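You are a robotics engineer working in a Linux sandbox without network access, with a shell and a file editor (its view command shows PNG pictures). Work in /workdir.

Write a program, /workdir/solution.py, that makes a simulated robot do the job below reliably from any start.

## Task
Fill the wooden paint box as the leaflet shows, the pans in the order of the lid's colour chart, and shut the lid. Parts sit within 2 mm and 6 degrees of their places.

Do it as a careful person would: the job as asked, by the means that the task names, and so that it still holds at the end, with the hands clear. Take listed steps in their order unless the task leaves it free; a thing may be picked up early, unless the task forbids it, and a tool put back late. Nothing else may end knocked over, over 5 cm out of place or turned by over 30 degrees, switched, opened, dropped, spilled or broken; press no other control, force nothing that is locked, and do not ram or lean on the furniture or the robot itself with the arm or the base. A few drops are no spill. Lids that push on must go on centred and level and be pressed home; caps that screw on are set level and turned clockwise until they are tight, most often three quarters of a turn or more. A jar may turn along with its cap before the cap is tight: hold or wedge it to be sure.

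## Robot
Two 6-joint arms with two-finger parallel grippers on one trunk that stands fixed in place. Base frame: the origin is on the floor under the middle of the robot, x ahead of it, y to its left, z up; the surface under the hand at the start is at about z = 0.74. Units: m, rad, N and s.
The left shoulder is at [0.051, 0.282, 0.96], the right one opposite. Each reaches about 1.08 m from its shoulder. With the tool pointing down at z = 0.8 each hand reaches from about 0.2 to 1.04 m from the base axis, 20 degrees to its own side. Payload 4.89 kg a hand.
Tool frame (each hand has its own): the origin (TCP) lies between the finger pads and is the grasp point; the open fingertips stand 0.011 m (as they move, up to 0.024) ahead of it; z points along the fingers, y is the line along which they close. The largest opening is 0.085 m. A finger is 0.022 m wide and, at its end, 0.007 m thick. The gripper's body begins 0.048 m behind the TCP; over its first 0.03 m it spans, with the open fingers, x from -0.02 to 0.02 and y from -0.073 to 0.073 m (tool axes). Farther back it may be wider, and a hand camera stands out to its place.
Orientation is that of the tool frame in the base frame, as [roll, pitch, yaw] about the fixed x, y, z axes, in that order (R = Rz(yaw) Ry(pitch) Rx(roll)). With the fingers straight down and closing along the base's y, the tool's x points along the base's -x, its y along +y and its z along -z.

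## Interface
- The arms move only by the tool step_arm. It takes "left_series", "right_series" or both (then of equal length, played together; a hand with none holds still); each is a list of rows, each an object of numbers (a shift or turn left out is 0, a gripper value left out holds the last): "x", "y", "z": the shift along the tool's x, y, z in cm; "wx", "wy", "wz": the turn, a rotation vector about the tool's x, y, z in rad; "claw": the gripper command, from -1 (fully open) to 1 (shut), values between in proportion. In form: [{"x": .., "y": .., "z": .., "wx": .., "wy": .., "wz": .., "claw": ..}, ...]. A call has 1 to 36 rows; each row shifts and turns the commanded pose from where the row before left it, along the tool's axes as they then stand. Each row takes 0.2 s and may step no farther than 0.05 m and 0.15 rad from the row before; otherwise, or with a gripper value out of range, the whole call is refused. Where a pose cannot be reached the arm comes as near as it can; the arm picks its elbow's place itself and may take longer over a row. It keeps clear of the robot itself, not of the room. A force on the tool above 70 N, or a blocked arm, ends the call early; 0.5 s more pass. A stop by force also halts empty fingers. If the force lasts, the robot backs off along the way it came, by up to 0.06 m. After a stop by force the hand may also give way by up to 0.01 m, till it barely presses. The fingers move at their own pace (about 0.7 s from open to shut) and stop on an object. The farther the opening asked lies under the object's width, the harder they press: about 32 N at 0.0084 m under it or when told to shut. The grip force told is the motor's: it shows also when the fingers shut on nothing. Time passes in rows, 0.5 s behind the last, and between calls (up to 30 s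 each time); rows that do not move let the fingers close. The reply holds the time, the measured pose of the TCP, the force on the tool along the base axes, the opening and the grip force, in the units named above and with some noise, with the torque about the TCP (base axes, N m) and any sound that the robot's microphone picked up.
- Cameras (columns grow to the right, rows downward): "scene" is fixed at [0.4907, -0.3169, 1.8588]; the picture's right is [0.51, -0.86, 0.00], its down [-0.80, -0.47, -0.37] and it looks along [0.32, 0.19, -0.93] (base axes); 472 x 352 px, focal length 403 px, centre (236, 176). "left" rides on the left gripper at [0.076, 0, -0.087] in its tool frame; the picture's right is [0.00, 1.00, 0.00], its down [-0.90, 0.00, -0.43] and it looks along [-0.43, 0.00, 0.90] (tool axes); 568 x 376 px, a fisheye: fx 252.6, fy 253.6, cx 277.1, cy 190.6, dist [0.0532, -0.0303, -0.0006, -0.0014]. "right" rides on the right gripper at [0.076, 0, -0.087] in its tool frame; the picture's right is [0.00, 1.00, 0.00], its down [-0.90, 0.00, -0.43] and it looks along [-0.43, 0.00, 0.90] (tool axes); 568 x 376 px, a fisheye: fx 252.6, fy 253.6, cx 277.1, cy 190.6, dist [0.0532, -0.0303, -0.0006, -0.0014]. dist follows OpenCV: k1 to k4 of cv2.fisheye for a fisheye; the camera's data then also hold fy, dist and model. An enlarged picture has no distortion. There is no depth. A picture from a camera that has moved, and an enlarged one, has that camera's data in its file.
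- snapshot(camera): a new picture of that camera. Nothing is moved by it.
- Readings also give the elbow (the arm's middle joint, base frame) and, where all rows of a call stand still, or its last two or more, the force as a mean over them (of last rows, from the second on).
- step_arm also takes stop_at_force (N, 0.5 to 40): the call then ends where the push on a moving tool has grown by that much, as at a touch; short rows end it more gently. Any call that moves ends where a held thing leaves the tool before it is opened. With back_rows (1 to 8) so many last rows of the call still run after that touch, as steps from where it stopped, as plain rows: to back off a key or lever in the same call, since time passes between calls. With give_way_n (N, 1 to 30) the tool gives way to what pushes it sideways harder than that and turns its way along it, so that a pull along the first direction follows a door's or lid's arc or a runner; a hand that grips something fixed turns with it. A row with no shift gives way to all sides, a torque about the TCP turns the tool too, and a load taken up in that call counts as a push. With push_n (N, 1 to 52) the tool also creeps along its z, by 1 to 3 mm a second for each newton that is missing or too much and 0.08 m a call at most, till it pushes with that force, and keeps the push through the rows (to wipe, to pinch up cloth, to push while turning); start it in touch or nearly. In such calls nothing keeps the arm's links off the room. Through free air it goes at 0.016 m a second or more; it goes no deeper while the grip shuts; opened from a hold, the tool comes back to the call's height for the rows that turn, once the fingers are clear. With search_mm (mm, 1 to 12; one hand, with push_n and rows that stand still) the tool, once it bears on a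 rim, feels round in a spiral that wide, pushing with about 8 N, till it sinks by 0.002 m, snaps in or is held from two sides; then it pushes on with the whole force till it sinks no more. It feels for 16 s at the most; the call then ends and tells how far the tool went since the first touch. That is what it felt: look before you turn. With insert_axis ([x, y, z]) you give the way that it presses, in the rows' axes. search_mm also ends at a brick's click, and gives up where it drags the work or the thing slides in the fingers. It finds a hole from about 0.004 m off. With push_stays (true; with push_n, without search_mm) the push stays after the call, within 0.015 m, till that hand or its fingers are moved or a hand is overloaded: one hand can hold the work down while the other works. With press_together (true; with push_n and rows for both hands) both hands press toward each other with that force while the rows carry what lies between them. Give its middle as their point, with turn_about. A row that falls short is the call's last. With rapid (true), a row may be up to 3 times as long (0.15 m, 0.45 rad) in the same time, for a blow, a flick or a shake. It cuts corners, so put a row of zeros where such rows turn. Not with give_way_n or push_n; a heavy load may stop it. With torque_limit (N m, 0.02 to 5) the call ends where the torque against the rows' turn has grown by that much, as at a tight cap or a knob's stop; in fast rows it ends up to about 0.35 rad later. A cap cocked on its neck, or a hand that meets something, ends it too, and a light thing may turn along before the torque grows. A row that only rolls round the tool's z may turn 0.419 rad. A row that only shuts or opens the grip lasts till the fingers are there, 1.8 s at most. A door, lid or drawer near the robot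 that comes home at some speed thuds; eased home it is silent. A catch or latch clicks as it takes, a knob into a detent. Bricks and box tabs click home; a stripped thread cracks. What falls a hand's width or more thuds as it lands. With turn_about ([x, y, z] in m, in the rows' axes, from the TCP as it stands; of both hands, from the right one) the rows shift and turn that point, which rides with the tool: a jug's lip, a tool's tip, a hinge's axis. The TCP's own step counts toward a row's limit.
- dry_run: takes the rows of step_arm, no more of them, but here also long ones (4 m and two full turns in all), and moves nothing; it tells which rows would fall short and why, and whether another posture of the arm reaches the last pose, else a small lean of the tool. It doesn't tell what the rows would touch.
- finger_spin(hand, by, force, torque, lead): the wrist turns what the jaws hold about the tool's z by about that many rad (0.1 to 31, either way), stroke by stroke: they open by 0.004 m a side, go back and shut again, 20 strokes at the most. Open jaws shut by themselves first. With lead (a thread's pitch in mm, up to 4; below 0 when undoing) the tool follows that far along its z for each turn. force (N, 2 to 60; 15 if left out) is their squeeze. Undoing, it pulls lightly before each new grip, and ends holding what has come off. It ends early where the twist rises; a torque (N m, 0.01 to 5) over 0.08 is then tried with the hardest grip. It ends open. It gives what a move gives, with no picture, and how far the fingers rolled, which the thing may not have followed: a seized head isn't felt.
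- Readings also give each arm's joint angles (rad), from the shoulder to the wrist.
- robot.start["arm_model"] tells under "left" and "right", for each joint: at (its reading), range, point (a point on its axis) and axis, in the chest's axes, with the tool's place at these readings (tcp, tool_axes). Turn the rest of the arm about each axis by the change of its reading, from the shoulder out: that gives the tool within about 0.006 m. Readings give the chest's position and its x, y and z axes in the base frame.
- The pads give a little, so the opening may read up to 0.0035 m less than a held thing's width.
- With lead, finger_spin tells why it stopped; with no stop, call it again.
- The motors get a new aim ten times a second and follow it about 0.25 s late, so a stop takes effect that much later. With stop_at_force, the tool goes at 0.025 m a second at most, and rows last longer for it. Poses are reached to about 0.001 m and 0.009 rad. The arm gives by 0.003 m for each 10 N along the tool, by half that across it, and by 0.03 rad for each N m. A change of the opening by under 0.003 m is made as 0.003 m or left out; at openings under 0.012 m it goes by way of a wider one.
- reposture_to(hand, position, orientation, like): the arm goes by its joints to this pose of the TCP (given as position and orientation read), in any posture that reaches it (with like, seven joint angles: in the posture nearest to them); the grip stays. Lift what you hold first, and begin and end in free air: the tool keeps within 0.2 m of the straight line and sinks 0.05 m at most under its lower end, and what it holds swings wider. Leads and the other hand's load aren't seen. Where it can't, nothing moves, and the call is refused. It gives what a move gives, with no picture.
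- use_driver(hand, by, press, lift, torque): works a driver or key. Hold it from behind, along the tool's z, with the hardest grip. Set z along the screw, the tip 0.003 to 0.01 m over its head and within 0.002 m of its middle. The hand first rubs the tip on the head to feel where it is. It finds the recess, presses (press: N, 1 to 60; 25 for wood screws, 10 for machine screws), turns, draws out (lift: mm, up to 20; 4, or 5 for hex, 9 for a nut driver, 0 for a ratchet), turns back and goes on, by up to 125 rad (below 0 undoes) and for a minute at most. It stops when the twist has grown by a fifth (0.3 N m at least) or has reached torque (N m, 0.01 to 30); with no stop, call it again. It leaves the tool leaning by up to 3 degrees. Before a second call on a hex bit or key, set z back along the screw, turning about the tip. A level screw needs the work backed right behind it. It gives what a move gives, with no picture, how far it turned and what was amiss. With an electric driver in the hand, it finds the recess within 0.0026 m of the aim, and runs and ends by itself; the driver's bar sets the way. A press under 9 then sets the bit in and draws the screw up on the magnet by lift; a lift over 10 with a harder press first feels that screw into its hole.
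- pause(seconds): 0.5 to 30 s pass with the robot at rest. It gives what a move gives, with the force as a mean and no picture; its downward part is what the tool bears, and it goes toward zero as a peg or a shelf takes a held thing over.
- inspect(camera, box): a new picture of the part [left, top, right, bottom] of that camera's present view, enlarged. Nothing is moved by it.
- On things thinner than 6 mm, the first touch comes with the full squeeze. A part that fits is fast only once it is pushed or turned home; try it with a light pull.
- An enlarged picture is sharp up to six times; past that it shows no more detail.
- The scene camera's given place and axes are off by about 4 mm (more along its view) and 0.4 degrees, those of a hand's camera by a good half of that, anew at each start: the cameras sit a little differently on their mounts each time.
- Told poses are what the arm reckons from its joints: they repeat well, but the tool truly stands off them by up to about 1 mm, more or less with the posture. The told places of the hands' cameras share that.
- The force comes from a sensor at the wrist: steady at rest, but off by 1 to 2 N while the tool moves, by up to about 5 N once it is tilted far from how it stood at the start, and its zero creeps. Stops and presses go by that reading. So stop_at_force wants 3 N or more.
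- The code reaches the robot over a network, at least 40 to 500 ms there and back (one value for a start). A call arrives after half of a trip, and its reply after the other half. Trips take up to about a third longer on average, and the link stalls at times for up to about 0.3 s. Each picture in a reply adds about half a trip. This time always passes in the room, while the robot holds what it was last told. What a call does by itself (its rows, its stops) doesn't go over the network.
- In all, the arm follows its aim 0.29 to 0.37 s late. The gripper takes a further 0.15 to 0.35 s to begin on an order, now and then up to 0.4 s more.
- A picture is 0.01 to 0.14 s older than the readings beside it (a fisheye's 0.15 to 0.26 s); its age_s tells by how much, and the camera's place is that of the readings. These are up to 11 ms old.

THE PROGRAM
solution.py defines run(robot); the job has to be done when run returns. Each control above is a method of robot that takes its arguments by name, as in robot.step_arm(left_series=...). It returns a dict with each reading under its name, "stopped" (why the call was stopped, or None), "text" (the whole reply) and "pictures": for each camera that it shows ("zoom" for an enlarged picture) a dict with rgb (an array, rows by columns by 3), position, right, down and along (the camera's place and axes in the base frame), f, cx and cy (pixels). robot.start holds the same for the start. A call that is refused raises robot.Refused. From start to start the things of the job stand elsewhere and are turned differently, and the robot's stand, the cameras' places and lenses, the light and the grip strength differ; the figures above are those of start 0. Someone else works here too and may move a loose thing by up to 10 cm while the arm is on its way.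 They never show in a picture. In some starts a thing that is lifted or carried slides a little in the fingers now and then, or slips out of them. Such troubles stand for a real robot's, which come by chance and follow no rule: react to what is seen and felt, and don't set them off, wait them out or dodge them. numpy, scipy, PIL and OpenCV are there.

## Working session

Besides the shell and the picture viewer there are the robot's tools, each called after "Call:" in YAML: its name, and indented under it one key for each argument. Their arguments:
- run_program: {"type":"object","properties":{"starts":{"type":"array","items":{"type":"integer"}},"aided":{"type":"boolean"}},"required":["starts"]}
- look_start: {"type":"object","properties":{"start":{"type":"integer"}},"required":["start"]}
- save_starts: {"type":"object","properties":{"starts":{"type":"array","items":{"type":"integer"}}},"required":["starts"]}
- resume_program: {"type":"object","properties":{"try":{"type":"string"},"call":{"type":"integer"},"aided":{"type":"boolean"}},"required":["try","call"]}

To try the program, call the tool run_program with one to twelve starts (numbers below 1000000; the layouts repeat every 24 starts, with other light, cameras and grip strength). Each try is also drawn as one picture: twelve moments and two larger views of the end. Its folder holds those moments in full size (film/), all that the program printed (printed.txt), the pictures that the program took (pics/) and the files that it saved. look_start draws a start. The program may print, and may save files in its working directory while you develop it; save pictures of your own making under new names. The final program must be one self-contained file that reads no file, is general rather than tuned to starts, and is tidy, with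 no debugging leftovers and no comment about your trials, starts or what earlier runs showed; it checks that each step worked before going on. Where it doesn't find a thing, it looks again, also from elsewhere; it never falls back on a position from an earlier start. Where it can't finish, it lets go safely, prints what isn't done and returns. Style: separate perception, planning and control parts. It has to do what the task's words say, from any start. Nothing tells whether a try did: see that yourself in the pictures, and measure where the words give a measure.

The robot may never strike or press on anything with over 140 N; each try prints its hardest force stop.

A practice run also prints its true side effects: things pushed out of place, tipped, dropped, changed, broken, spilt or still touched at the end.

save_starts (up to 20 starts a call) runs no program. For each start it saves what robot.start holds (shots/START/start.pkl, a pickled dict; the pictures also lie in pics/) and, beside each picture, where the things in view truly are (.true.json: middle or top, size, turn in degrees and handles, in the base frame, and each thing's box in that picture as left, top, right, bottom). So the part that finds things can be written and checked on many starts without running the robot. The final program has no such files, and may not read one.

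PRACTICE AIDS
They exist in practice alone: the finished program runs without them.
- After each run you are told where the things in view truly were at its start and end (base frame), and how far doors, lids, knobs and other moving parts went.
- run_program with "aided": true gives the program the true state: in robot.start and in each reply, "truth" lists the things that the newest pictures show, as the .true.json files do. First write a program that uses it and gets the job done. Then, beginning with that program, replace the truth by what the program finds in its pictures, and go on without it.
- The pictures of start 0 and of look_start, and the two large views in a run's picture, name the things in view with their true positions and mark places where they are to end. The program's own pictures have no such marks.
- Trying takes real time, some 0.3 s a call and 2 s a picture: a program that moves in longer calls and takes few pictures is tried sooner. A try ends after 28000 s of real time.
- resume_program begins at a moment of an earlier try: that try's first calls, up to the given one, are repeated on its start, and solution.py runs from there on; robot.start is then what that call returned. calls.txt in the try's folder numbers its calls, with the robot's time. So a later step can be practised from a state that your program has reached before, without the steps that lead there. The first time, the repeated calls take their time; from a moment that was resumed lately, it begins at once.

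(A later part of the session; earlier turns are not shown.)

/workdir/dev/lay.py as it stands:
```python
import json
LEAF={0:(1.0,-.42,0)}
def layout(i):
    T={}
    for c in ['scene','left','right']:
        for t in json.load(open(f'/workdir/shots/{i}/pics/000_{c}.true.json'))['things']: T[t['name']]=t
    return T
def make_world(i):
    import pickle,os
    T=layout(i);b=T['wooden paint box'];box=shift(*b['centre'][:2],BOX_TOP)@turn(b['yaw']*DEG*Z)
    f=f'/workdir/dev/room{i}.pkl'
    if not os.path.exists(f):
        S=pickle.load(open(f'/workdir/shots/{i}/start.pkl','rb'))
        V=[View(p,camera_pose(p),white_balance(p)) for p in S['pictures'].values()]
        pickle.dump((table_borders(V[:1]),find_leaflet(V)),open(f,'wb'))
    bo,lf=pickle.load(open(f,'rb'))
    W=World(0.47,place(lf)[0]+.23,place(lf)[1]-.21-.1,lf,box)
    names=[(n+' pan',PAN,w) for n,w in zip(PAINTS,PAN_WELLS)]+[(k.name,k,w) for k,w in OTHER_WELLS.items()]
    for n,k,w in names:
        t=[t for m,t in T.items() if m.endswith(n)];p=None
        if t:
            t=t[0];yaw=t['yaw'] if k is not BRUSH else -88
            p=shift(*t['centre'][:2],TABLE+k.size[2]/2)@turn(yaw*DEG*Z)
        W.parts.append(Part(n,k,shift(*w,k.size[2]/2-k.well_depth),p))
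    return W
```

```bash
cd /workdir; export OMP_NUM_THREADS=1 OPENBLAS_NUM_THREADS=1; (nohup python3 dev/t2.py $(seq 1 23) > /tmp/a.txt 2>&1 &) ; ls runs; ls runs/008_start7 runs/008_start7/pics | head -70; head -20 runs/008_start7/calls.txt; cat dev/mont.py; df -h . | tail -1; python3 - <<'E'
import pickle,numpy as np
from PIL import Image
L=pickle.load(open('runs/008_start7/log.pkl','rb'))
print([(i,l['tag'],l['cam']) for i,l in enumerate(L)])
import glob
f=sorted(glob.glob('runs/008_start7/pics/*.png'));print(len(f),len(L))
print([np.array_equal(np.array(Image.open(x).convert('RGB')),L[0]['pic']['rgb']) for x in f[:6]])
print({k:v for k,v in L[0]['pic'].items() if k!='rgb'})
print(L[3]['read'])
E
```

```text
003_start22
004_start15
005_start2
006_start2
007_start7
008_start7
runs/008_start7:
calls.txt
film
film.png
log.pkl
pics
printed.txt
solution.py

runs/008_start7/pics:
000_left.json
000_left.png
000_right.json
000_right.png
000_scene.json
000_scene.png
002_left.json
002_left.png
004_left.json
004_left.png
007_left.json
007_left.png
009_left.json
009_left.png
010_zoom.json
010_zoom.png
014_right.json
014_right.png
016_right.json
016_right.png
019_right.json
019_right.png
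021_right.json
021_right.png
022_zoom.json
022_zoom.png
026_zoom.json
026_zoom.png
032_zoom.json
032_zoom.png
037_zoom.json
037_zoom.png
039_zoom.json
039_zoom.png
045_zoom.json
045_zoom.png
050_zoom.json
050_zoom.png
053_zoom.json
053_zoom.png
1 1.4 s step_arm
2 1.4 s snapshot
3 3.9 s step_arm
4 4.0 s snapshot
5 6.1 s step_arm
6 6.2 s snapshot
7 8.3 s step_arm
8 8.4 s snapshot
9 8.5 s inspect
10 11.4 s step_arm
11 13.4 s step_arm
12 13.4 s snapshot
13 15.9 s step_arm
14 16.0 s snapshot
15 18.1 s step_arm
16 18.2 s snapshot
17 20.3 s step_arm
18 20.5 s snapshot
19 20.5 s inspect
20 23.1 s step_arm
import cv2,numpy as np,sys
def mont(ims,cols,scale=1):
    ims=[cv2.resize(i,None,fx=scale,fy=scale,interpolation=cv2.INTER_CUBIC) if scale!=1 else i for i in ims]
    h=max(i.shape[0] for i in ims);w=max(i.shape[1] for i in ims)
    rows=(len(ims)+cols-1)//cols
    o=np.zeros((rows*h,cols*w,3),np.uint8)
    for k,i in enumerate(ims):
        if i.ndim==2:i=np.dstack([i]*3)
        o[k//cols*h:k//cols*h+i.shape[0],k%cols*w:k%cols*w+i.shape[1]]=i
    return o
if __name__=='__main__':
    out,cols,sc=sys.argv[1],int(sys.argv[2]),float(sys.argv[3])
    cv2.imwrite(out,mont([cv2.imread(f) for f in sys.argv[4:]],cols,sc))
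/dev/vda        252G  1.5G   80G   2% /
[(0, 'survey', 'left'), (1, 'survey', 'left'), (2, 'survey', 'left'), (3, 'survey', 'left'), (4, 'fingers', 'left'), (5, 'survey', 'right'), (6, 'survey', 'right'), (7, 'survey', 'right'), (8, 'survey', 'right'), (9, 'fingers', 'right'), (10, 'close', 'right'), (11, 'held', 'right'), (12, 'placed', 'right'), (13, 'close', 'right'), (14, 'held', 'right'), (15, 'placed', 'right'), (16, 'brush', 'right')]
20 17
[False, False, False, True, False, False]
{'position': array([0.5439, 0.2999, 1.0769]), 'right': array([ 0.0038,  1.    , -0.0037]), 'down': array([ 0.9032, -0.0018,  0.4291]), 'along': array([ 0.4291, -0.0049, -0.9032]), 'f': 252.6, 'cx': 277.1, 'cy': 190.6, 'fy': 253.6, 'dist': array([ 0.0532, -0.0303, -0.0006, -0.0014]), 'model': 'fisheye', 'age_s': 0.197}
{'stopped': None, 'text': "t: 8.3\nleft_position: [0.6199, 0.0302, 0.9902]\nleft_orientation: [3.141, 0.001, -3.14]\nleft_contact_force: [0.1, 0.2, 0.2]\nleft_wrist_torque: [-0.01, 0.04, 0.02]\nleft_width: 0.0852\nleft_grasp_force: 0.1\nleft_joint angles: [0.41, 0.468, 0.0, 1.381, 1.85, 1.571, 0.412]\nleft_elbow: [0.2328, 0.337, 1.3391]\nright_position: [0.5222, -0.2031, 1.0846]\nright_orientation: [-3.141, 0.0, -3.138]\nright_contact_force: [0.1, 0.9, 0.2]\nright_wrist_torque: [-0.12, 0.03, 0.01]\nright_width: 0.0852\nright_grasp_force: 0.1\nright_joint angles: [0.173, 0.012, 0.0, 1.707, 1.719, 1.571, 0.169]\nright_elbow: [0.064, -0.4119, 1.385]\nleft joints allow a turn about the tool's z of: [3.316, -2.618]\nchest position: [-0.0001, 0.0002, 0.9599]\nchest axes: [[1.0, 0.0, 0.0001], [0.0, 1.0, -0.0001], [-0.0001, 0.0001, 1.0]]", 't': 8.3, 'left_position': [0.6199, 0.0302, 0.9902], 'left_orientation': [3.141, 0.001, -3.14], 'left_contact_force': [0.1, 0.2, 0.2], 'left_wrist_torque':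 [-0.01, 0.04, 0.02], 'left_width': 0.0852, 'left_grasp_force': 0.1, 'left_joint angles': [0.41, 0.468, 0.0, 1.381, 1.85, 1.571, 0.412], 'left_elbow': [0.2328, 0.337, 1.3391], 'right_position': [0.5222, -0.2031, 1.0846], 'right_orientation': [-3.141, 0.0, -3.138], 'right_contact_force': [0.1, 0.9, 0.2], 'right_wrist_torque': [-0.12, 0.03, 0.01], 'right_width': 0.0852, 'right_grasp_force': 0.1, 'right_joint angles': [0.173, 0.012, 0.0, 1.707, 1.719, 1.571, 0.169], 'right_elbow': [0.064, -0.4119, 1.385], "left joints allow a turn about the tool's z of": [3.316, -2.618], 'chest position': [-0.0001, 0.0002, 0.9599], 'chest axes': [[1.0, 0.0, 0.0001], [0.0, 1.0, -0.0001], [-0.0001, 0.0001, 1.0]]}
```

```bash
cd /workdir; P=runs/008_start7/pics; ls runs/007_start7/pics | grep png | tr '\n' ' '; python3 dev/mont.py view/m.png 3 0.8 $P/026_zoom.png $P/032_zoom.png $P/037_zoom.png $P/039_zoom.png $P/045_zoom.png $P/050_zoom.png
```

```text
000_left.png 000_right.png 000_scene.png 003_zoom.png 010_zoom.png 011_right.png 013_zoom.png 016_zoom.png 021_zoom.png 028_right.png 030_right.png 032_right.png 035_right.png 037_right.png 039_right.png 042_right.png 044_right.png 046_right.png 049_right.png 
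```

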